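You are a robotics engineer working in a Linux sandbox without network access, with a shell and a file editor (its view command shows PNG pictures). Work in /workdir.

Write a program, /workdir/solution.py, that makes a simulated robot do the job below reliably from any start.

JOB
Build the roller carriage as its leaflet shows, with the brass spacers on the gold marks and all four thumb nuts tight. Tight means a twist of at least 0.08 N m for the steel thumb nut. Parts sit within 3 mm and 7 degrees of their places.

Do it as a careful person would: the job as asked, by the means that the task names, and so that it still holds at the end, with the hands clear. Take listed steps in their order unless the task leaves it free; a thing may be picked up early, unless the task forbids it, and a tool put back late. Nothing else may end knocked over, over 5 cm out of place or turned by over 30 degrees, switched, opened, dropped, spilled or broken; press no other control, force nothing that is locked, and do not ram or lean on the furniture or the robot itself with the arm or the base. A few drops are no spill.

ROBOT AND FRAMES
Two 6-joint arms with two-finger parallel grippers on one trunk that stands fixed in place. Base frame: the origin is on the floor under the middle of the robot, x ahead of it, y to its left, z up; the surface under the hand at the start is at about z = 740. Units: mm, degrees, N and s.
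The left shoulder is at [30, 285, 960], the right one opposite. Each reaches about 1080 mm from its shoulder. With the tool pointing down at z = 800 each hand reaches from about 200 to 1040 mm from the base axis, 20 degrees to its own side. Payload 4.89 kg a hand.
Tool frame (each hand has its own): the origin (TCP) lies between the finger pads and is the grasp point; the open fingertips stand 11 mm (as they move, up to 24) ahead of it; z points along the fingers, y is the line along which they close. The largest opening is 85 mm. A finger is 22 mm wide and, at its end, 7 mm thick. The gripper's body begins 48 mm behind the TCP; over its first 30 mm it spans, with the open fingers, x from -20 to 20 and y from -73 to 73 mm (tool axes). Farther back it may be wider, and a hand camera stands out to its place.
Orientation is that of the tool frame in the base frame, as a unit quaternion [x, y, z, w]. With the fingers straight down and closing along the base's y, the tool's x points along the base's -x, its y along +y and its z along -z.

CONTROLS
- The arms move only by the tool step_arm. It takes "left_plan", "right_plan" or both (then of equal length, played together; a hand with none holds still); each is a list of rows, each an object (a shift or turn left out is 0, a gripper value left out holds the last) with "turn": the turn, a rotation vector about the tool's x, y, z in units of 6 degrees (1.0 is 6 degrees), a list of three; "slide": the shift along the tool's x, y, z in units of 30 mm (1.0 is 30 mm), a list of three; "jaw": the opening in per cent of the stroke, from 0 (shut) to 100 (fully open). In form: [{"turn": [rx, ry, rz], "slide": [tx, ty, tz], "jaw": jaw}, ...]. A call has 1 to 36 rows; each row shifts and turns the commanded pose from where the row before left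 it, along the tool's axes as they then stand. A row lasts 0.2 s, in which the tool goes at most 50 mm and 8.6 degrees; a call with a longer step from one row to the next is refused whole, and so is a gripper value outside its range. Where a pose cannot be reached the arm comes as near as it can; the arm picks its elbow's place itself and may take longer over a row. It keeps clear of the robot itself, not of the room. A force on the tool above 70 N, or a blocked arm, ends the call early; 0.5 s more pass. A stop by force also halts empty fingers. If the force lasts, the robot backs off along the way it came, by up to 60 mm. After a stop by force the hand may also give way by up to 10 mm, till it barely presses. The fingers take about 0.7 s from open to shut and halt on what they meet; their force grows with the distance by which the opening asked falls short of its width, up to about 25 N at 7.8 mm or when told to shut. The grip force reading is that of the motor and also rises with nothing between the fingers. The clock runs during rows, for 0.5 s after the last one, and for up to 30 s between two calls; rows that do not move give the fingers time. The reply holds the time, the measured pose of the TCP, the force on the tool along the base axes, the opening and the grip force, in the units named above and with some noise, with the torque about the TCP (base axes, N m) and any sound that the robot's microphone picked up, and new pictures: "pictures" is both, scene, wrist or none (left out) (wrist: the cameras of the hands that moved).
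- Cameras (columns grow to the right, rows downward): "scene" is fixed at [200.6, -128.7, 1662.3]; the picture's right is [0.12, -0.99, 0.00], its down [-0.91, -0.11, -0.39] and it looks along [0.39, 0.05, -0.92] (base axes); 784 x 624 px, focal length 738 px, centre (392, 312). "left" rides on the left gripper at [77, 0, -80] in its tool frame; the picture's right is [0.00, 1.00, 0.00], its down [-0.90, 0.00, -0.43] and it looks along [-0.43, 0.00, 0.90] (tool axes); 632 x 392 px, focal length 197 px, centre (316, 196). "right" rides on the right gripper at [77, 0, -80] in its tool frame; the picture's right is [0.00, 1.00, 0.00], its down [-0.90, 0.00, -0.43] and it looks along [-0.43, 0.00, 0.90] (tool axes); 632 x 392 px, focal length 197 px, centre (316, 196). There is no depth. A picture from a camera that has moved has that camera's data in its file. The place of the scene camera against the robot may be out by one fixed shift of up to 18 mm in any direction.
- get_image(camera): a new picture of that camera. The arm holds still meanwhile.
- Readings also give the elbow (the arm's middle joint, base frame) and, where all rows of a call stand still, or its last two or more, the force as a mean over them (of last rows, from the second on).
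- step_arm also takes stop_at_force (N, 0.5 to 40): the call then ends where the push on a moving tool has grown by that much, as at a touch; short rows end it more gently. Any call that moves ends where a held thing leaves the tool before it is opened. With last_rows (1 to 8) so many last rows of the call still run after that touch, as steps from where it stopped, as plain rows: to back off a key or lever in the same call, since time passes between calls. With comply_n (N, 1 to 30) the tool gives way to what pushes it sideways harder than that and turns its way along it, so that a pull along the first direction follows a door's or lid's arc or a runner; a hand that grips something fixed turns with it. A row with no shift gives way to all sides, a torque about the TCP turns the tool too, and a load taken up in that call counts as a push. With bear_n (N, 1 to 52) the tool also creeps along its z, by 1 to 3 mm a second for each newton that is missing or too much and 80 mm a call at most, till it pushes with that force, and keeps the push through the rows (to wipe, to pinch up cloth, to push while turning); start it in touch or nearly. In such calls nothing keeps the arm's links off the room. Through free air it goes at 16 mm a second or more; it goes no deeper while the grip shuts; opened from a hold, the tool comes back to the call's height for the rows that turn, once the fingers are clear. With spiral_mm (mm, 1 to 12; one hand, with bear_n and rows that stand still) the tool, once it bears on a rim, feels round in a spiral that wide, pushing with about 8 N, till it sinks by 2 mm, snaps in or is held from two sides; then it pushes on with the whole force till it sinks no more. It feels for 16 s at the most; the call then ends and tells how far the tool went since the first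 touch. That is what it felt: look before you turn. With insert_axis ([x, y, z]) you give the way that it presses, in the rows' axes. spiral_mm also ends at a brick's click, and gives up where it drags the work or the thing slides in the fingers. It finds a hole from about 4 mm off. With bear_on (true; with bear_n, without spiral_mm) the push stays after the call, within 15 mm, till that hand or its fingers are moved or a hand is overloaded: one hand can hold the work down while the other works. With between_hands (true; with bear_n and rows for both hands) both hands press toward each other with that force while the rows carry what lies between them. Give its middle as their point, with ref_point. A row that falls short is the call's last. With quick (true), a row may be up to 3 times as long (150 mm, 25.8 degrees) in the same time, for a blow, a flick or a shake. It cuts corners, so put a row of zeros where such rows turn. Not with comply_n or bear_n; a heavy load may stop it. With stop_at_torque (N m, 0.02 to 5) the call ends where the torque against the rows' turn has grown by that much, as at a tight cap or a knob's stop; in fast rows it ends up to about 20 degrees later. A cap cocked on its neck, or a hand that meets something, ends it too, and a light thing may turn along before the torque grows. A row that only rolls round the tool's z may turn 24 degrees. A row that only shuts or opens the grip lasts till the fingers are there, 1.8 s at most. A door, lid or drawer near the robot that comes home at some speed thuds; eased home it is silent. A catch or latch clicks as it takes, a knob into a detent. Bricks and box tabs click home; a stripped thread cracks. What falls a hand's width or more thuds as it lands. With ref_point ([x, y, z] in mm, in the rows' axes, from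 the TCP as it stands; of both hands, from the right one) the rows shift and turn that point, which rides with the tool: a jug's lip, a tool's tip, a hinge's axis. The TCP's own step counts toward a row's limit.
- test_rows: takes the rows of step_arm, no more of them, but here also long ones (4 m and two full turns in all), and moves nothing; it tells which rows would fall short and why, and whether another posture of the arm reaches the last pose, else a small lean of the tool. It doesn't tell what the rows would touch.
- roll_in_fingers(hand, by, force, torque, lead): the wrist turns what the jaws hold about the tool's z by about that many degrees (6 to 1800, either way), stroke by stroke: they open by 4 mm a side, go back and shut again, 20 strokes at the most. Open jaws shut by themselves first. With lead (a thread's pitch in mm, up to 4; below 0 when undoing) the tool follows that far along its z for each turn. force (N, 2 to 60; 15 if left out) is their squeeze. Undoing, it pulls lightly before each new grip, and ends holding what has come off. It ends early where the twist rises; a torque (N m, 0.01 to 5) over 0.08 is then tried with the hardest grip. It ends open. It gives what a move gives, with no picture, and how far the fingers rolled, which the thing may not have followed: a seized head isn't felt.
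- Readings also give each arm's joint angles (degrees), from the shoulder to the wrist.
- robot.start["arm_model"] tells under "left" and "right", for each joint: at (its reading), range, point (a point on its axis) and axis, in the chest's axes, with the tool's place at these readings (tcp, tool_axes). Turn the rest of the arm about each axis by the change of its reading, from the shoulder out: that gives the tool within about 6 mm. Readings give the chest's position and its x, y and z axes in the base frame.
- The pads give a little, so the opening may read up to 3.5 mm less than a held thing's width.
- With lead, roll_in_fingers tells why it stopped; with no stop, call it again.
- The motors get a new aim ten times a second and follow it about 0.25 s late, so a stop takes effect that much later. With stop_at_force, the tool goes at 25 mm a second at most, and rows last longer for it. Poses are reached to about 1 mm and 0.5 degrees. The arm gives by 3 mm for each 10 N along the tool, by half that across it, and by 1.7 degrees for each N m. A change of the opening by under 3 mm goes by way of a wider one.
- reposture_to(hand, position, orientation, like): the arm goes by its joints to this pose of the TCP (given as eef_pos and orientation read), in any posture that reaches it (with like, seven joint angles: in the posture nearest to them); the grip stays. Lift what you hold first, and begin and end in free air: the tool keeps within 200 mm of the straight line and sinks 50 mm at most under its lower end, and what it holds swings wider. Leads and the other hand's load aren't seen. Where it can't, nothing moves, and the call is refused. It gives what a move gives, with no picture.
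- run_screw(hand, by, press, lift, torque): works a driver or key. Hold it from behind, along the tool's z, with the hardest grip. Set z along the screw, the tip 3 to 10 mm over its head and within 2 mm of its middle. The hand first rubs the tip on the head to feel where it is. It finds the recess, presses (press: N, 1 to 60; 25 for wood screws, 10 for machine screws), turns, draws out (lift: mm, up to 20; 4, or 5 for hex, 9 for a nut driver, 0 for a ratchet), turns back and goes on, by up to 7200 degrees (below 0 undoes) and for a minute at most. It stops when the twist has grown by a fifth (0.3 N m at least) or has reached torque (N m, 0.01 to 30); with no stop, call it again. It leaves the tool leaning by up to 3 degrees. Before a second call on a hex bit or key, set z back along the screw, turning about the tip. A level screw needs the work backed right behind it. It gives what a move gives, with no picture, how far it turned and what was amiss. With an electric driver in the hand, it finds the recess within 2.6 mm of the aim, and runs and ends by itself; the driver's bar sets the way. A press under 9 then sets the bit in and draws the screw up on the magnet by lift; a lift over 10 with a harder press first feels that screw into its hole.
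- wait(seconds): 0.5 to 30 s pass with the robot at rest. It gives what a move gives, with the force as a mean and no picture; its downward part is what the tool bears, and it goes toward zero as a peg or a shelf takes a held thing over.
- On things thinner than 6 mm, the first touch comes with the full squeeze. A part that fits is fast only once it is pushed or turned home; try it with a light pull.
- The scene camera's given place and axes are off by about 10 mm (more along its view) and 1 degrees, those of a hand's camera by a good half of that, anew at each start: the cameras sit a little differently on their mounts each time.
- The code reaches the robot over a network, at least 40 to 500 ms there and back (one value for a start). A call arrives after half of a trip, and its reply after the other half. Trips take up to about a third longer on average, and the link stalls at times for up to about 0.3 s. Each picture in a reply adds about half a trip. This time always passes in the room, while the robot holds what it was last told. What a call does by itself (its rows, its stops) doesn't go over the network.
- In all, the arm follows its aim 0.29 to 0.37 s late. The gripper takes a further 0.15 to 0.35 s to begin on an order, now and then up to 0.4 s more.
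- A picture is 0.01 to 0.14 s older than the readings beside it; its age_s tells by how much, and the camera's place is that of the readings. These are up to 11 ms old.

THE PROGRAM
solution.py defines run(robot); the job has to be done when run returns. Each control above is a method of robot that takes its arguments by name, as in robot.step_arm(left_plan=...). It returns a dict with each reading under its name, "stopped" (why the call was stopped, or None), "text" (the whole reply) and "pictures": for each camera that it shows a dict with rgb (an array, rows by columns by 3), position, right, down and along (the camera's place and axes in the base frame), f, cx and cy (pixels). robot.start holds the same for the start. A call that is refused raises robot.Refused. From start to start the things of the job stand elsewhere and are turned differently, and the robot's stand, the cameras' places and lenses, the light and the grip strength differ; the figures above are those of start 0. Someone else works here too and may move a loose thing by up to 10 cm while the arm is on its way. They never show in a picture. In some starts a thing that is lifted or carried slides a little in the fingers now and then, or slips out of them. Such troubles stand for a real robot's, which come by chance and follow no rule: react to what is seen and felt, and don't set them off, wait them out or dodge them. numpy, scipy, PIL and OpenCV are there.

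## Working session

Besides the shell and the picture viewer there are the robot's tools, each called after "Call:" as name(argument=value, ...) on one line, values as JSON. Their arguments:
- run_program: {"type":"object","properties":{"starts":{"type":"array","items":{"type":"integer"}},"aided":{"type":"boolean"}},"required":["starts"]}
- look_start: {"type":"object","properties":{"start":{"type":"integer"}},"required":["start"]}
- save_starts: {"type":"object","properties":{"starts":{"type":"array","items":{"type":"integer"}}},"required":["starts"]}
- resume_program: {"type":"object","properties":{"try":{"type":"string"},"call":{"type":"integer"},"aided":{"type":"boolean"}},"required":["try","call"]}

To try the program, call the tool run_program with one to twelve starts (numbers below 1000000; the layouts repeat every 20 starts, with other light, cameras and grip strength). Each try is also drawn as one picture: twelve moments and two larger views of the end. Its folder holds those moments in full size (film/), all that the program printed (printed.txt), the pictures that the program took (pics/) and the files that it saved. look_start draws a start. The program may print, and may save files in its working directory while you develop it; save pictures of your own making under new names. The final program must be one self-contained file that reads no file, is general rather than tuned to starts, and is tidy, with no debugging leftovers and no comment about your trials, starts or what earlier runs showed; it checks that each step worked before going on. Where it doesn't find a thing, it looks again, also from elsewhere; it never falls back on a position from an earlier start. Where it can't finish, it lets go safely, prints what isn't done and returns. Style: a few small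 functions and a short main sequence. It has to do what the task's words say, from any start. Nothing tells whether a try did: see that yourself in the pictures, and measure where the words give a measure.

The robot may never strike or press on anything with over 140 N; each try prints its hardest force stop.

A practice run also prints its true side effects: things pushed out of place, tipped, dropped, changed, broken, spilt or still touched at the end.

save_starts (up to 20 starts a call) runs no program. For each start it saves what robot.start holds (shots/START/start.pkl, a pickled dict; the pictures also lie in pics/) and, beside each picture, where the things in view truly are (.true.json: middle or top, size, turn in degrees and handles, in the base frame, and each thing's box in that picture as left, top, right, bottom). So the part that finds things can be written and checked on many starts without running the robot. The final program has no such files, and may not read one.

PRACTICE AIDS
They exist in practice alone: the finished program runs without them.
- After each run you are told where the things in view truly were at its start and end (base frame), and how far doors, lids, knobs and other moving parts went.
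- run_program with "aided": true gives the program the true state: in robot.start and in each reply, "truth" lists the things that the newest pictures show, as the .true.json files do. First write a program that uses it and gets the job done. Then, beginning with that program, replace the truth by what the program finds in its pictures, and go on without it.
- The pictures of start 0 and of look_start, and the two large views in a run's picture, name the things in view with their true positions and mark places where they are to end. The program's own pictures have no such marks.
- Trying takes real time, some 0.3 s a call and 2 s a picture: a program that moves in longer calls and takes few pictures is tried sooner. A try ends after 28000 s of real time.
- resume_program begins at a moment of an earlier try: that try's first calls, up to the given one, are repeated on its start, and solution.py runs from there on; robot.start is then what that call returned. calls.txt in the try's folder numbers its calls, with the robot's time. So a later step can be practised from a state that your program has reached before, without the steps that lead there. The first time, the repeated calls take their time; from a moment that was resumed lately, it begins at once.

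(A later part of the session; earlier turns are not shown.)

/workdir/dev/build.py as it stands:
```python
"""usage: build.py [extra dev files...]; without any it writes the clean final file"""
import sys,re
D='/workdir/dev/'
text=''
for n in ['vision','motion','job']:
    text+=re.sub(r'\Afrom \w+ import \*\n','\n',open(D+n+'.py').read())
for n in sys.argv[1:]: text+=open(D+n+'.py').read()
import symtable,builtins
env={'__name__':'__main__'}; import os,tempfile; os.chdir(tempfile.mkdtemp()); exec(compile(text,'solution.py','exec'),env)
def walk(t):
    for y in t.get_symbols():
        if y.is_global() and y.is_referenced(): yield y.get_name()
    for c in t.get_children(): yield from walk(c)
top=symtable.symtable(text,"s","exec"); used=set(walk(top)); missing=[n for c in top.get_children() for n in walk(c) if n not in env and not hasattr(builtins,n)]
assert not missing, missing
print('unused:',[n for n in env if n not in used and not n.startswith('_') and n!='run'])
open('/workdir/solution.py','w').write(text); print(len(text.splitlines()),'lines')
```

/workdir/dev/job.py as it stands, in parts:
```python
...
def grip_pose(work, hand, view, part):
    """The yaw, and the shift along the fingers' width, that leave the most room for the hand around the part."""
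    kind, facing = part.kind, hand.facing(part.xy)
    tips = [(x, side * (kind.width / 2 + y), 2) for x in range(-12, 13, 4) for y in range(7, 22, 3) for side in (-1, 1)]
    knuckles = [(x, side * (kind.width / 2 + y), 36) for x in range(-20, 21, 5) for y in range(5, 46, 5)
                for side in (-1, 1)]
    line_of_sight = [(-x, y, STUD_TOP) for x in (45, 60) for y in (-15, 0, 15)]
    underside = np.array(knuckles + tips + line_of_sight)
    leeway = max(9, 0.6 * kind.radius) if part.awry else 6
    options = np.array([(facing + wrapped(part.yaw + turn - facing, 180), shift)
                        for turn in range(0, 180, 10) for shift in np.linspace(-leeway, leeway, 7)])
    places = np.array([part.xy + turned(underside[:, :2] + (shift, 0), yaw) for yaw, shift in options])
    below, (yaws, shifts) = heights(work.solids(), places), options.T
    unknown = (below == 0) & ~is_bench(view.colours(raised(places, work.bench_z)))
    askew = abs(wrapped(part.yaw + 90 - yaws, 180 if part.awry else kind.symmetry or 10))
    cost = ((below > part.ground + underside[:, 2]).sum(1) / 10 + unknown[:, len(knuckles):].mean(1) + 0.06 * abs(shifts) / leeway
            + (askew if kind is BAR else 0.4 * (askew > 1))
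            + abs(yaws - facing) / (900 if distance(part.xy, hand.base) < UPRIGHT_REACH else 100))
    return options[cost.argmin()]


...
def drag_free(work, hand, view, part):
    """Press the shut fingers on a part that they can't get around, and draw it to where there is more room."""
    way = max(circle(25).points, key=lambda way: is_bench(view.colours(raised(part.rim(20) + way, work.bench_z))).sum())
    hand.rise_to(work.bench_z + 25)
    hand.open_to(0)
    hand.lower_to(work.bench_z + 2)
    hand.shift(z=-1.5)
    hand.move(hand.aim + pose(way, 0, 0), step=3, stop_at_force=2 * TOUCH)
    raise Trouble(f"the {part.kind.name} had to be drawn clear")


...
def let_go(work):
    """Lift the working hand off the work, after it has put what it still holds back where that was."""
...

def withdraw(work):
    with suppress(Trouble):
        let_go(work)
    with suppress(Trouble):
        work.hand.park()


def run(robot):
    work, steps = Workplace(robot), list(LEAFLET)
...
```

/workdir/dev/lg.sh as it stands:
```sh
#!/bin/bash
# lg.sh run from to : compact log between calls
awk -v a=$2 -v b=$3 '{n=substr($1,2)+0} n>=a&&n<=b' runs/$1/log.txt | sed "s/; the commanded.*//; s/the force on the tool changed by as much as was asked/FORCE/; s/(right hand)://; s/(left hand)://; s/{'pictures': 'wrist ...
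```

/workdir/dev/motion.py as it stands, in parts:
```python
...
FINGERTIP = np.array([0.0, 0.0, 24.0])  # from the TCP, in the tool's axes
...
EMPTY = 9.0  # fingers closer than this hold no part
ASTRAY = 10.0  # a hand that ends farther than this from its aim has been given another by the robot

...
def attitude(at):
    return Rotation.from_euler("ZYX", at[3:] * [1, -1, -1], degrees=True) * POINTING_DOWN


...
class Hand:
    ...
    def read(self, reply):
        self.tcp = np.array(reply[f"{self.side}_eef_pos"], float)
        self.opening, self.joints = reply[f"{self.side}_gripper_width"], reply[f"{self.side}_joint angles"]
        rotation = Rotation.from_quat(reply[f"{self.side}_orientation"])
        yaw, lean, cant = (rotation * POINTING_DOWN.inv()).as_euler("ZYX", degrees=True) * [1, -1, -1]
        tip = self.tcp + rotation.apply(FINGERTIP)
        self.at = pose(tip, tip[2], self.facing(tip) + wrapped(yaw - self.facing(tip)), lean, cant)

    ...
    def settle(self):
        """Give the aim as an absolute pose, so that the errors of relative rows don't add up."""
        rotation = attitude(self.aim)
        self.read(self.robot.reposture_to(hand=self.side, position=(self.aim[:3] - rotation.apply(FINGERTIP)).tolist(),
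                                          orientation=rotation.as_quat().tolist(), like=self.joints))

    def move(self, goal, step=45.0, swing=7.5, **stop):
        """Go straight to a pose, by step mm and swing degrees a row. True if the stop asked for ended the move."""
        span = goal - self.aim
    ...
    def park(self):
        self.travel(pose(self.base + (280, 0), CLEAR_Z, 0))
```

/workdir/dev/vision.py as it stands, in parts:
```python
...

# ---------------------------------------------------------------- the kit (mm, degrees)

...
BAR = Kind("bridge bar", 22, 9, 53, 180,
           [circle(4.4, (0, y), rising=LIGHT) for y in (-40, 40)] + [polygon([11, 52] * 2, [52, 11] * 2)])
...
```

View /workdir/runs/023_start34/film.png

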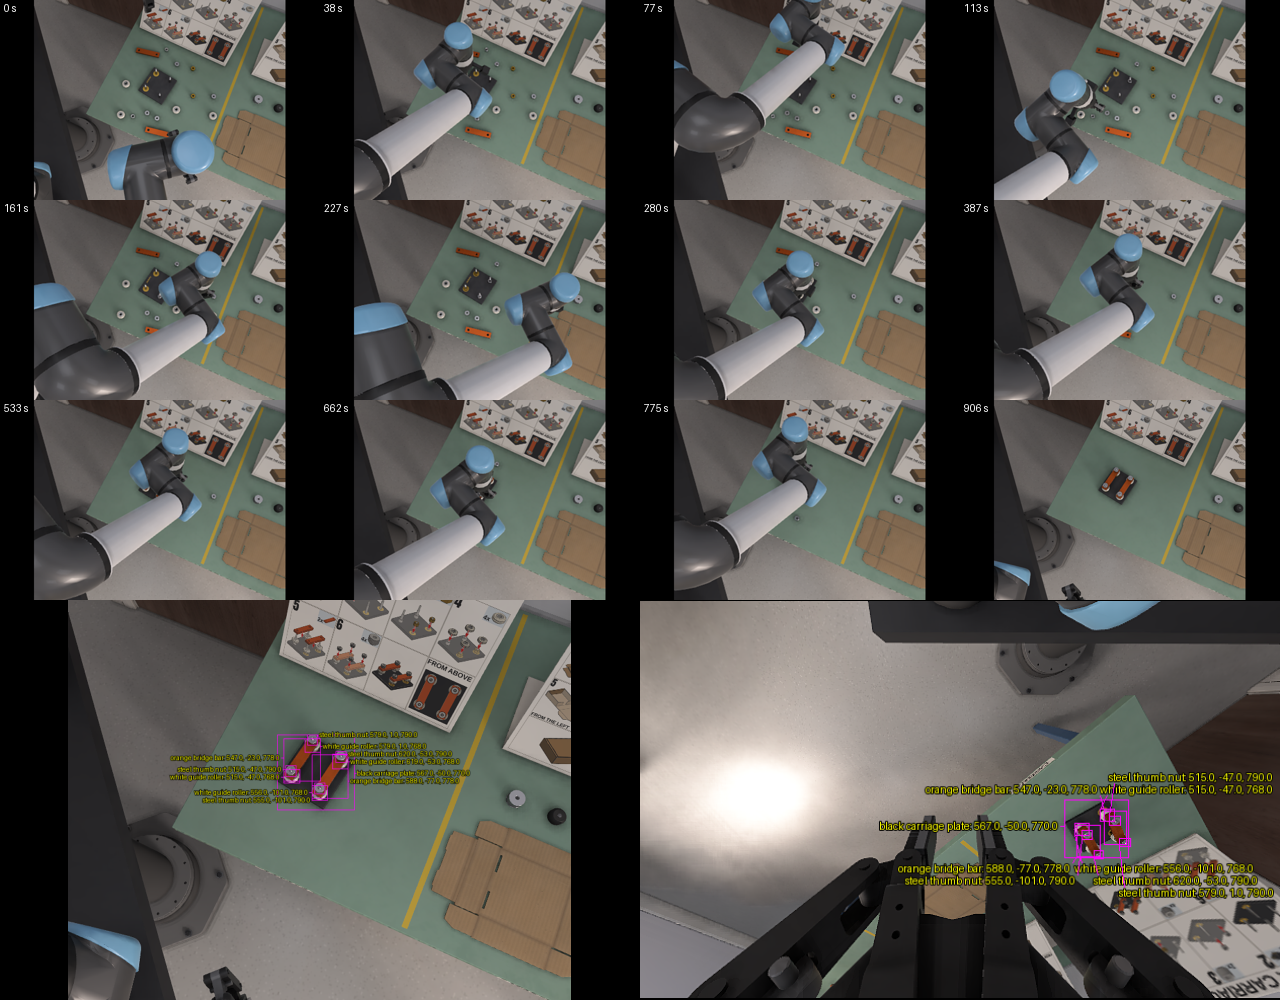

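```bash
cd /workdir; grep -c ASTRAY runs/023*/log.txt; grep -n "> tighten" runs/023_start34/log.txt; a=$(grep "> tighten" runs/023_start34/log.txt | head -1 | sed 's/^\[\([0-9]*\).*/\1/'); dev/lg.sh 023_start34 $((a-8)) $((a+52)) 170 | grep -v " T \["
```

```text
runs/023_start34/log.txt:0
runs/023_start35/log.txt:4
489:[238 443s rt615] > tighten [ thumb nut@[-34. -40.]]
582:[304 570s rt1041] > tighten [ thumb nut@[-34.  40.]]
667:[366 688s rt1417] > tighten [ thumb nut@[ 34. -40.]]
752:[428 807s rt1772] > tighten [ thumb nut@[34. 40.]]
[230 430s rt587] . r jaw0 at [ 483.4 -146.8 742.3 29.91 -0. -0. ] F [0.4, -0.3, -1] Mz 0.01 w 20.0 g 24.4 j7 -12.4 
[230 430s rt587] < pick [ <thumb nut [ 483.88 -146.57] yaw 0.0 sup 0.83 gr [-0.17 0.27]>] 
[231 431s rt590] . r 4r at [ 484.85 -147.71 813.7 29.91 -0.11 -0.03] F [-0.2, 0.3, -0.2] Mz -0.03 w 20.0 g 23.5 j7 -12.6 
[231 431s rt590] > line_up [ right thumb nut@[-34. -40.]]
[232 433s rt592] . r 6r at [618.73 -52.44 813.3 36.83 0.14 -0.07] F [-0.3, 1, 0.6] Mz 0.04 w 20.0 g 23.6 j7 -15.1 
[233 433s rt592] . settle [-0.82 0.37 -1. 0.08 0.14 -0.07] [ 0.28 -0.33 -0.1 0.08 0.14 -0.07]
[234 435s rt594] . r 1r PIC at [619.73 -53.14 814.2 36.83 0.14 -0.07] F [0.4, -0.3, -1.5] Mz -0.01 w 20.0 g 23.9 j7 -15.1 
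[234 435s rt594] < check_plate < [567.24 -49.49] yaw 127.0 sup 0.47 gr [-0.]>
[234 435s rt594] < held_part < [620.41 -52.58] yaw 126.8 sup 0.73 gr [ 0.05 -0.03]> 
[235 436s rt596] . r 3r at [618.33 -53.84 811. 36.83 0.14 -0.07] F [0.3, -0.4, -1.3] Mz 0.02 w 20.0 g 23.4 j7 -15.1 
[235 436s rt596] > slide_on [right thumb nut@[-34. -40.]]
[236 440s rt609] . r 16r {force': 5.0} at [618.83 -53.84 791.8 36.83 0.14 -0.07] F [-0.3, 0, 0.3] Mz -0.03 w 20.0 g 23.7 j7 -15.1 row 15 FORCE
[236 440s rt609] < slide_on True 
[237 442s rt614] . r jaw30 at [618.83 -53.84 791.8 36.83 0.14 -0.07] F [0.5, -0.4, -0.6] Mz -0.02 w 30.0 g 0.1 j7 -15.1 
[238 443s rt615] . r 2r at [618.13 -52.44 811.3 36.83 0.14 -0.07] F [-1, 0.1, -0.5] Mz 0.0 w 30.0 g 0.2 j7 -15.0 
[238 443s rt615] > tighten [ thumb nut@[-34. -40.]]
[239 444s rt617] . r jaw29 at [617.93 -53.24 811.2 36.83 0.14 -0.07] F [-1, -0.5, 0] Mz -0.02 w 29.2 g 0.0 j7 -15.1 
[240 445s rt617] . r 1r at [618.93 -53.44 811.2 36.83 0.14 -0.07] F [-0.1, 0.8, -1.2] Mz -0.02 w 29.2 g 0.0 j7 -15.1 
[241 445s rt619] . settle [-0.71 -0.85 -0.86 -0.15 0.14 -0.07] [ 0.39 -0.35 0.24 -0.15 0.14 -0.07]
[242 447s rt620] . r 1r PIC at [619.93 -52.84 812. 36.83 0.14 -0.07] F [-0.1, 0.1, 0] Mz -0.02 w 29.2 g 0.0 j7 -15.1 
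[242 447s rt620] < check_plate < [567.13 -49.88] yaw 126.8 sup 0.46 gr [-0.]>
[243 448s rt621] . r 3r at [620.03 -52.94 808.4 36.83 0.14 -0.07] F [0, -0.1, -0.4] Mz -0.01 w 29.2 g 0.0 j7 -15.1 
[244 451s rt623] . r 7r {force': 5.0} at [618.93 -54.64 787.2 36.83 0.14 -0.07] F [1.6, -0.4, -0.2] Mz -0.05 w 29.2 g 0.1 j7 -15.2 
[245 452s rt624] . r jaw29 at [618.83 -54.64 787.2 36.83 0.14 -0.07] F [0.8, 0.6, -0.1] Mz -0.02 w 29.2 g 0.0 j7 -15.2 
[246 454s rt626] . r 7r at [618.85 -52.9 786.9 183.55 0.11 0. ] F [-0.3, 0.4, 0.6] Mz -0.01 w 29.2 g 0.0 j7 -161.7 
[247 455s rt633] . r jaw16 at [619.05 -53.05 786.8 182.98 0.12 -0.11] F [-1.2, -0.5, 0] Mz 0.01 w 19.5 g 9.4 j7 -161.3 
[248 458s rt658] . r 13r {torque': 0.09} at [ 619.36 -52.73 786.1 -116.91 0.1 0.06] F [-1.1, -1.4, 0.9] Mz 0.03 w 19.5 g 8.8 j7 138.7 
[249 460s rt662] . r jaw29 at [ 619.36 -52.73 786.1 -116.91 0.1 0.06] F [0.3, 0, -0.6] Mz -0.02 w 28.8 g 0.0 j7 138.7 
[250 463s rt665] . r 13r at [618.91 -53.75 787.8 183.21 0.23 -0.11] F [0, 0, -0.1] Mz 0.0 w 28.8 g 0.1 j7 -161.5 
[251 464s rt670] . r jaw16 at [618.9 -53.5 787.7 183.21 0.23 0.01] F [0.3, 0.6, -0.5] Mz 0.0 w 19.5 g 7.8 j7 -161.5 
[252 468s rt693] . r 13r {torque': 0.09} at [ 619.2 -53.8 786.9 -117.07 -0. -0. ] F [-0.2, 0.5, -0.5] Mz 0.01 w 19.3 g 6.6 j7 138.7 
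[253 469s rt697] . r jaw29 at [ 619.2 -53.8 786.9 -117.07 -0. -0. ] F [-0.9, 0, 0.2] Mz -0.01 w 28.8 g 0.1 j7 138.7 
[254 472s rt699] . r 13r at [619.35 -53.41 787.6 183.21 0.11 0.23] F [0.5, -0.2, 0.6] Mz -0.02 w 28.8 g 0.2 j7 -161.6 
[255 474s rt704] . r jaw16 at [619.15 -53.21 787.7 183.32 0.11 0.23] F [-0.9, 1.2, 0.4] Mz 0.0 w 19.4 g 6.9 j7 -161.6 
[256 477s rt727] . r 13r {torque': 0.09} at [ 619.5 -53.52 786.9 -117.07 0.35 0.08] F [-3, -2.8, -0.1] Mz 0.03 w 19.4 g 6.5 j7 138.7 
[257 478s rt733] . r jaw29 at [ 619.56 -52.83 787. -116.81 0.1 0.06] F [0.2, -0.3, 1] Mz 0.03 w 28.8 g 0.1 j7 138.5 
[258 482s rt736] . r 13r at [618.91 -53.55 787.9 183.44 0.23 -0.11] F [-0.5, 0.5, -0.7] Mz 0.0 w 28.8 g 0.1 j7 -161.7 
[259 483s rt742] . r jaw16 at [618.8 -53.4 787.9 183.44 0.23 0.01] F [0, 0.6, 0.9] Mz 0.03 w 19.1 g 7.4 j7 -161.8 
[260 486s rt765] . r 13r {torque': 0.09} at [ 619.2 -53.82 787. -117.23 0.35 0.08] F [-2.2, -3.5, 0.3] Mz 0.04 w 19.1 g 7.1 j7 138.9 
[261 488s rt769] . r jaw29 at [ 619.55 -52.72 787.2 -116.82 -0.12 0.2 ] F [0.2, -1.1, -0.5] Mz -0.02 w 28.9 g 0.2 j7 138.4 
[262 491s rt772] . r 13r at [619.4 -52.95 787.7 183.44 0. -0.11] F [0.8, 0.4, 0.4] Mz -0.01 w 28.9 g 0.1 j7 -161.6 
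[263 493s rt779] . r jaw16 at [619.4 -53.3 787.6 183.44 0.01 -0.23] F [0.6, -0.7, 0.2] Mz 0.02 w 19.2 g 7.3 j7 -161.6 
[264 496s rt807] . r 13r {torque': 0.09} at [ 619.1 -53.3 786.6 -116.91 -0. -0. ] F [-0.1, 0.2, 0] Mz 0.0 w 19.2 g 7.2 j7 138.6 
[265 498s rt811] . r jaw29 at [ 619.1 -53.3 786.6 -116.91 -0. -0. ] F [-0.2, -0.3, -1.2] Mz 0.03 w 28.9 g 0.1 j7 138.6 
[266 501s rt813] . r 13r at [619.65 -52.7 788.1 183.09 0.12 -0.23] F [-0.4, -0.6, -0.5] Mz -0.04 w 28.9 g 0.1 j7 -161.3 
[267 502s rt822] . r jaw16 at [619.45 -52.8 787.8 183.09 -0.12 0.23] F [-1.3, -2, 0.2] Mz 0.01 w 19.0 g 6.9 j7 -161.4 
[268 506s rt847] . r 13r {torque': 0.09} at [ 619.43 -52.94 786.8 -117.07 0.06 -0.1 ] F [1.2, 0, 3.1] Mz 0.01 w 19.0 g 7.5 j7 138.7 
[269 507s rt853] . r jaw29 at [ 619.03 -52.84 786.3 -117.07 0.06 -0.1 ] F [-0.3, -0.5, 0.8] Mz -0.08 w 29.5 g 0.1 j7 138.8 
[270 511s rt857] . r 13r at [619.3 -53.45 788.1 183.09 0. -0.11] F [0.8, -0.1, 0.1] Mz -0.01 w 29.5 g 0.0 j7 -161.3 
[271 512s rt862] . r jaw16 at [619.3 -53.15 788.1 183.09 0. -0.11] F [0.1, 0.9, 0.6] Mz -0.02 w 19.0 g 7.3 j7 -161.3 
[272 516s rt884] . r 13r {torque': 0.09} at [ 619.29 -53.41 787. -116.97 0.14 0.22] F [-1.7, -2.7, 0.9] Mz 0.0 w 19.0 g 7.3 j7 138.7 
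[273 517s rt888] . r jaw29 at [ 619.55 -52.53 787.1 -116.66 0.23 0.28] F [0.1, 0.1, 0.5] Mz 0.03 w 28.9 g 0.1 j7 138.3 
[274 519s rt890] . r 7r at [619.65 -52.91 787. 33.13 -0.11 -0.03] F [0.1, -0.6, -0.1] Mz 0.03 w 28.9 g 0.1 j7 -11.5 
[275 520s rt895] . r jaw0 at [619.65 -52.91 787.1 33.13 -0.11 -0.03] F [-0.4, 0.1, -1.1] Mz -0.01 w 19.2 g 23.3 j7 -11.5 
[276 528s rt939] . r 36r {torque': 0.18} at [619.12 -53.26 787. -42.31 -0.04 -0.11] F [-0.2, 0.2, -0.1] Mz -0.04 w 19.8 g 24.0 j7 63.9 row 28 the torque grew by the amoun
[277 529s rt945] . r jaw29 at [619.12 -53.26 787. -42.31 -0.04 -0.11] F [0, -0.1, 1.2] Mz 0.02 w 28.8 g 0.0 j7 64.0 
[278 530s rt946] . r 1r at [620.12 -53.76 788.5 -42.31 -0.04 -0.11] F [1.2, 1.1, 0.2] Mz 0.04 w 28.8 g 0.1 j7 63.9 
[279 532s rt947] . r 4r at [620.27 -53.51 787.5 33.46 0.07 -0.22] F [0.6, -0.4, -0.7] Mz -0.01 w 28.8 g 0.0 j7 -11.9 
[280 533s rt951] . r jaw0 at [619.96 -53.06 787.4 33.46 0.1 -0.33] F [-1.3, 2.4, -0.2] Mz -0.01 w 20.1 g 23.3 j7 -11.9 
[281 536s rt963] . r 36r {torque': 0.18} at [619.89 -53.38 787.5 18.19 0.23 0.04] F [-0.5, -0.1, 0.6] Mz -0.05 w 19.6 g 23.1 j7 3.5 row 6 the torque grew by the amount as
[282 537s rt969] . r jaw29 at [619.89 -53.28 787.5 18.19 0.23 0.04] F [-0.1, 0.6, -0.2] Mz 0.0 w 28.7 g 0.0 j7 3.4 
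[283 538s rt970] . r 3r at [620.89 -54.08 811.6 18.19 0.23 0.04] F [0.5, -0.2, 0.4] Mz 0.0 w 28.7 g 0.0 j7 3.4 
[283 538s rt970] > mount [ thumb nut@[-34. 40.]]
[283 538s rt970] > locate [ thumb nut]
[283 538s rt970] < locate <thumb nut [ 766.31 -178.15] yaw -0.0 sup 0.90 gr [-0.19 0.14]> 
[284 539s rt971] . r jaw36 at [620.89 -54.08 811.7 18.19 0.23 0.04] F [0.5, 0.5, -0.2] Mz 0.01 w 35.7 g 0.1 j7 3.4 
[284 539s rt971] > pick [ right <thumb nut [ 766.31 -178.15] yaw -0.0 sup 0.90 gr [-0.19 0.14]>]
[285 541s rt972] . r 5r at [ 765.18 -176.17 811.1 19.92 -0.17 -0.38] F [-0.3, 0.2, 0] Mz 0.0 w 35.7 g 0.1 j7 -11.2 
[286 542s rt973] . r 1r PIC at [ 765.14 -175.91 811.2 19.81 -0.07 -0.25] F [-0.1, 0.7, 0.3] Mz 0.04 w 35.7 g 0.0 j7 -11.2 
[286 542s rt973] < look_at [ <thumb nut [ 766.43 -178.21] yaw 0.0 sup 0.87 gr [-0.16 0.09]>] 
[286 542s rt974] < grip_pose [20. 0.] 
[287 543s rt974] . r 1r at [ 765.94 -176.31 811.2 19.81 -0.07 -0.25] F [0.3, -0.6, 0.4] Mz 0.0 w 35.7 g 0.1 j7 -11.2 
[288 545s rt976] . r 4r at [ 766.84 -177.61 769.6 19.81 -0.07 -0.25] F [-0.8, 0.7, 0] Mz -0.02 w 35.7 g 0.1 j7 -11.3 
[289 546s rt977] . r 1r PIC at [ 766.74 -177.61 769.8 19.81 -0.07 -0.25] F [-0.1, -1.3, 0.4] Mz 0.03 w 35.7 g 0.1 j7 -11.3 
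[289 546s rt978] < look_at [ <thumb nut [ 766.23 -178.4 ] yaw -0.0 sup 0.82 gr [0.01 0.25]>] 
[290 547s rt979] . r 3r at [ 765.94 -176.31 761.9 19.81 -0.07 -0.25] F [0.1, 0, 0.5] Mz 0.0 w 35.7 g 0.1 j7 -11.2 
```

```bash
cd /workdir && grep -B1 ASTRAY runs/023_start35/log.txt | sed 's/  */ /g' | cut -c1-200; for f in runs/023*/log.txt; do echo $f; grep "stop_at_torque" $f | sed 's/  */ /g' | awk '{s=($0~/torque grew/)?"STOP":"-"; t=($0~/0.18/)?"H":"l"; r=""; if(match($0,/row [0-9]+/)) r=substr($0,RSTART+4,RLENGTH-4); printf "%s%s%s ", t,s,r} END{print ""}'; done; for f in runs/0[12]*/log.txt; do g=$(grep "> line_up" -B3 $f | grep -o " g [0-9.]*" | awk '{s+=$2;n++} END{if(n) printf "%.1f", s/n}'); echo "$(echo $f | cut -d/ -f2 | cut -d_ -f2) $g"; done | sort -u -k1,1 | sort -n -k2 | tr '\n' ';'
```

```text
[274 560s rt743] . l 4r at [475.3 -36.29 873.93 -47.41 7.96 0.14] F [0.7, 0.6, -0.1] Mz -0.01 w 0.0 g 23.7 j7 -12.9 
[274 560s rt743] ASTRAY [-4.7 3.71 -1.53 0.19 -0.04 0.14]
--
[275 561s rt745] T [('plate', [446.0, 59.0, 770.0], -50.0, 0)]
[275 561s rt745] ASTRAY [-4.55 4. -1.53 0.34 0.06 0.1 ]
--
[279 580s rt772] . l 14r at [ 338.24 414.6 1073.7 -0.11 0.34 -0. ] F [0.0, 0.8, 0.1] Mz 0.0 w 0.0 g 23.3 j7 -27.9 
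[279 580s rt772] ASTRAY [-1.76 -5.4 -2.3 -0.11 0.34 -0. ]
--
[281 585s rt777] . r 16r at [ 814.62 -62.79 1073.7 107.09 0.23 0.12] F [-0.2, -0.4, -1.3] Mz 0.02 w 38.0 g 0.0 j7 -91.1 right hand out of reach, approached as far as the arm can: row 16 (row 16: joint
[281 585s rt777] ASTRAY [-27.31 -18.68 -2.3 -6.14 0.23 0.12]
runs/023_start34/log.txt
l- l- l- l- l- l- l- HSTOP28 HSTOP6 l- H- l- l- l- l- l- HSTOP23 HSTOP3 l- l- l- l- l- l- l- HSTOP24 HSTOP3 l- l- l- l- l- l- l- HSTOP27 HSTOP5 
runs/023_start35/log.txt
l- l- l- l- l- l- l- HSTOP25 HSTOP3 l- l- l- l- l- l- l- HSTOP27 HSTOP5 l- l- l- l- l- l- l- HSTOP27 HSTOP5 l- l- l- l- l- l- l- HSTOP22 HSTOP8 
start11 20.7;start28 20.7;start29 20.9;start19 21.8;start30 22.8;start33 22.9;start15 23.3;start14 23.7;start34 23.8;start0 24.8;start6 24.8;start31 26.7;start35 28.8;start38 30.8;start17 30.9;start22 33.0;start24 33.7;start5 33.8;start27 34.7;start32 34.8;start20 35.8;start1 36.8;start7 36.9;start26 37.9;start10 38.7;start36 40.7;start21 42.8;start23 42.9;start8 43.5;start25 44.2;
```

```bash
cd /workdir && python3 - <<'E'
import re,glob,numpy as np
for f in sorted(glob.glob('runs/0*/log.txt')):
    P=[tuple(map(float,m)) for m in re.findall(r"\('plate', \[([-\d.]+), ([-\d.]+), ([-\d.]+)\], ([-\d.]+)",open(f).read())]
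    if not P: continue
    P=np.array(P); d=np.linalg.norm(P[:,:2]-P[0,:2],axis=1)
    if d.max()>2.5: print(f,d.max().round(1),np.diff(d).max().round(1))
print(len(glob.glob('runs/0*/log.txt')))
E
nproc; free -g | head -2; awk 'length>120{print FILENAME": "FNR": "length}' dev/vision.py dev/motion.py dev/job.py
```

```text
runs/010_start6/log.txt 3.2 1.7
runs/010_start8/log.txt 6.3 4.3
runs/012_start11/log.txt 4.1 1.2
runs/012_start8/log.txt 4.5 1.4
runs/021_start20/log.txt 80.8 77.1
runs/022_start35/log.txt 234.5 127.5
46
2
               total        used        free      shared  buff/cache   available
Mem:               3           0           3           0           0           3
dev/job.py: 192: 130
```

```bash
cd /workdir && grep -l "stop_at_torque" runs/0*/log.txt; grep -il "crack" runs/0*/log.txt runs/0*/printed.txt runs/0*/calls.txt; grep -hio "sound[^,]*\|heard[^,]*" runs/0*/log.txt | sort | uniq -c | sort -rn | head; head -c 600 runs/023_start34/calls.txt; grep -n "stop_at_torque\|torque" runs/023_start34/calls.txt | tail -2 | cut -c1-400
```

```text
runs/012_start11/log.txt
runs/012_start8/log.txt
runs/023_start34/log.txt
runs/023_start35/log.txt
      4 heard: thud
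1 1.8 s step_arm
2 3.7 s step_arm
3 6.2 s step_arm
4 8.2 s step_arm
5 10.7 s step_arm
6 11.6 s step_arm
7 13.6 s step_arm
8 14.5 s step_arm
9 16.1 s step_arm
10 17.6 s step_arm
11 18.6 s step_arm
12 20.9 s step_arm
13 21.8 s step_arm
14 24.0 s step_arm
15 24.9 s step_arm
16 27.8 s step_arm
17 28.9 s step_arm
18 31.3 s step_arm
19 32.2 s step_arm
20 34.6 s step_arm
21 35.5 s step_arm
22 38.3 s step_arm
23 39.2 s step_arm
24 41.8 s step_arm
25 42.7 s step_arm
26 44.7 s step_arm
27 46.7 s step_arm
28 47.6 s step_arm
29 54.3 s step_arm
30 55.2 s step_arm
31 60.4 s step_arm
32 61.7 s step_arm
33 62
```

```bash
cd /workdir && for f in runs/012_start{8,11}/log.txt; do echo $f; grep "stop_at_torque" $f | sed "s/  */ /g; s/ at \[[^]]*\]//; s/ F \[[^]]*\]//; s/{'stop_at_torque': //; s/(right hand)://; s/(left hand)://" | grep -v "0.09}" | cut -c1-110; done; grep -n "heard: thud" runs/0*/log.txt | cut -c1-60
```

```text
runs/012_start8/log.txt
[320 655s rt965] . r 36r 0.18} Mz -0.15 w 19.3 g 44.0 j7 51.6 row 24  the torque grew by the amount asked; the
[325 661s rt985] . r 36r 0.18} Mz -0.08 w 19.3 g 43.6 j7 -8.8 row 3  the torque grew by the amount asked; the 
[380 779s rt1337] . r 36r 0.18} Mz -0.17 w 19.0 g 43.0 j7 57.8 row 26  the torque grew by the amount asked; th
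[385 786s rt1360] . r 36r 0.18} Mz -0.16 w 19.1 g 44.2 j7 -3.7 row 4  the torque grew by the amount asked; the
[440 902s rt1733] . r 36r 0.18} Mz -0.17 w 19.3 g 43.8 j7 65.2 row 28  the torque grew by the amount asked; th
[445 910s rt1759] . r 36r 0.18} Mz -0.18 w 19.3 g 44.2 j7 5.4 row 7  the torque grew by the amount asked; the 
[589 1225s rt2545] . r 36r 0.18} Mz 0.0 w 19.1 g 43.6 j7 95.5 
[593 1237s rt2625] . r 36r 0.18} Mz -0.02 w 20.1 g 43.9 j7 95.5 
[597 1251s rt2696] . r 36r 0.18} Mz -0.01 w 19.4 g 43.2 j7 95.8 
[601 1263s rt2776] . r 36r 0.18} Mz -0.02 w 20.0 g 43.7 j7 95.8 
[605 1276s rt2872] . r 36r 0.18} Mz -0.01 w 19.3 g 43.9 j7 96.1 
[609 1289s rt2948] . r 36r 0.18} Mz 0.02 w 19.9 g 43.9 j7 96.3 
[613 1302s rt3019] . r 36r 0.18} Mz -0.03 w 19.4 g 43.8 j7 96.4 
[617 1315s rt3066] . r 36r 0.18} Mz 0.03 w 19.7 g 43.3 j7 96.6 
runs/012_start11/log.txt
[438 878s rt1269] . r 36r 0.18} Mz -0.05 w 19.4 g 20.6 j7 45.6 row 21  the torque grew by the amount asked; th
[443 886s rt1296] . r 36r 0.18} Mz -0.06 w 19.3 g 20.7 j7 13.7 row 10  the torque grew by the amount asked; th
[523 1040s rt1723] . r 36r 0.18} Mz -0.11 w 19.6 g 20.8 j7 68.7 row 28  the torque grew by the amount asked; t
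[528 1048s rt1750] . r 36r 0.18} Mz -0.05 w 19.5 g 20.5 j7 9.3 row 8  the torque grew by the amount asked; the
[583 1162s rt2096] . r 36r 0.18} Mz -0.07 w 19.6 g 21.2 j7 59.2 row 26  the torque grew by the amount asked; t
[588 1168s rt2115] . r 36r 0.18} Mz -0.11 w 19.5 g 20.5 j7 -0.8 row 5  the torque grew by the amount asked; th
[643 1281s rt2483] . r 36r 0.18} Mz -0.15 w 19.4 g 20.5 j7 57.7 row 25  the torque grew by the amount asked; t
[647 1286s rt2502] . r 36r 0.18} Mz -0.08 w 19.7 g 20.8 j7 -2.6 row 4  the torque grew by the amount asked; th
runs/018_start15/log.txt:69:[43 78s rt91]   . r 6r  at [439.
runs/018_start15/log.txt:72:[44 79s rt93]   . r 1r {'picture
runs/018_start15/log.txt:75:[45 83s rt96]   . r 13r  at [315
runs/018_start7/log.txt:321:[203 415s rt455]   . r 4r  at [5
```

```bash
cd /workdir && python3 - <<'E'
p='dev/vision.py'; s=open(p).read()
s='''"""Builds the roller carriage: spacers, rollers and bars go on the plate's studs, then four thumb nuts are tightened.

One hand works at a time, guided by its own camera, which it first calibrates on the plate. Each part is found on the
bench, measured once more in the fingers, and lowered till it is felt on its seat. A part that gets away is sought,
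stood up if need be, and taken anew. Lengths are in mm, angles in degrees.
"""
'''+s
s=s.replace("the kit (mm, degrees)","the kit")
open(p,'w').write(s)
p='dev/motion.py'; s=open(p).read()
s=s.replace("ASTRAY = 10.0","ASTRAY = 15.0")
s=s.replace('''        rotation = attitude(self.aim)
        self.read(self.robot.reposture_to(hand=self.side, position=(self.aim[:3] - rotation.apply(FINGERTIP)).tolist(),
                                          orientation=rotation.as_quat().tolist(), like=self.joints))
''','''        rotation = attitude(self.aim)
        position = self.aim[:3] - rotation.apply(FINGERTIP)
        with suppress(self.robot.Refused):
            self.read(self.robot.reposture_to(hand=self.side, position=position.tolist(),
                                              orientation=rotation.as_quat().tolist(), like=self.joints))
''')
open(p,'w').write(s)
p='dev/job.py'; s=open(p).read()
s=s.replace('''    cost = ((below > part.ground + underside[:, 2]).sum(1) / 10 + unknown[:, len(knuckles):].mean(1) + 0.06 * abs(shifts) / leeway
            + (askew if kind is BAR else 0.4 * (askew > 1))
''','''    cost = ((below > part.ground + underside[:, 2]).sum(1) / 10 + unknown[:, len(knuckles):].mean(1)
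            + 0.06 * abs(shifts) / leeway + (askew if kind is BAR else 0.4 * (askew > 1))
''')
s=s.replace('''"""Press the shut fingers on a part that they can't get around, and draw it to where there is more room."""''','''"""Press the shut fingers on a part that they can't get around and draw it into the open; that ends the try."""''')
s=s.replace('''def withdraw(work):
    with suppress(Trouble):
        let_go(work)
    with suppress(Trouble):
        work.hand.park()


''','')
s=s.replace('''    withdraw(work)
''','''    with suppress(Trouble, robot.Refused):
        let_go(work)
    with suppress(Trouble, robot.Refused):
        work.hand.park()
''')
open(p,'w').write(s)
E
tail -22 dev/job.py; awk 'length>120{print FILENAME": "FNR": "length}' dev/vision.py dev/motion.py dev/job.py; python3 dev/build.py hooks x_notight
```

```text
    raise Failure(f"{tries} tries with the {step.kind.name} were in vain")


def run(robot):
    work, steps = Workplace(robot), list(LEAFLET)
    try:
        for hand in reversed(work.hands):
            hand.rise_to(CLEAR_Z)
        work.hands[1].park()
        work.calibrate_camera()
        while steps:
            insist(mount, work, steps[0], tries=12)
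            work.mounted.append(steps[0])
            if steps[0].kind is NUT:
                insist(tighten, work, steps[0], tries=3)
            steps.pop(0)
    except (Trouble, Failure, robot.Refused) as reason:
        print(f"Stopped: {reason}. Not done: {', '.join(step.kind.name for step in steps)}.")
    with suppress(Trouble, robot.Refused):
        let_go(work)
    with suppress(Trouble, robot.Refused):
        work.hand.park()
unused: []
1166 lines
```

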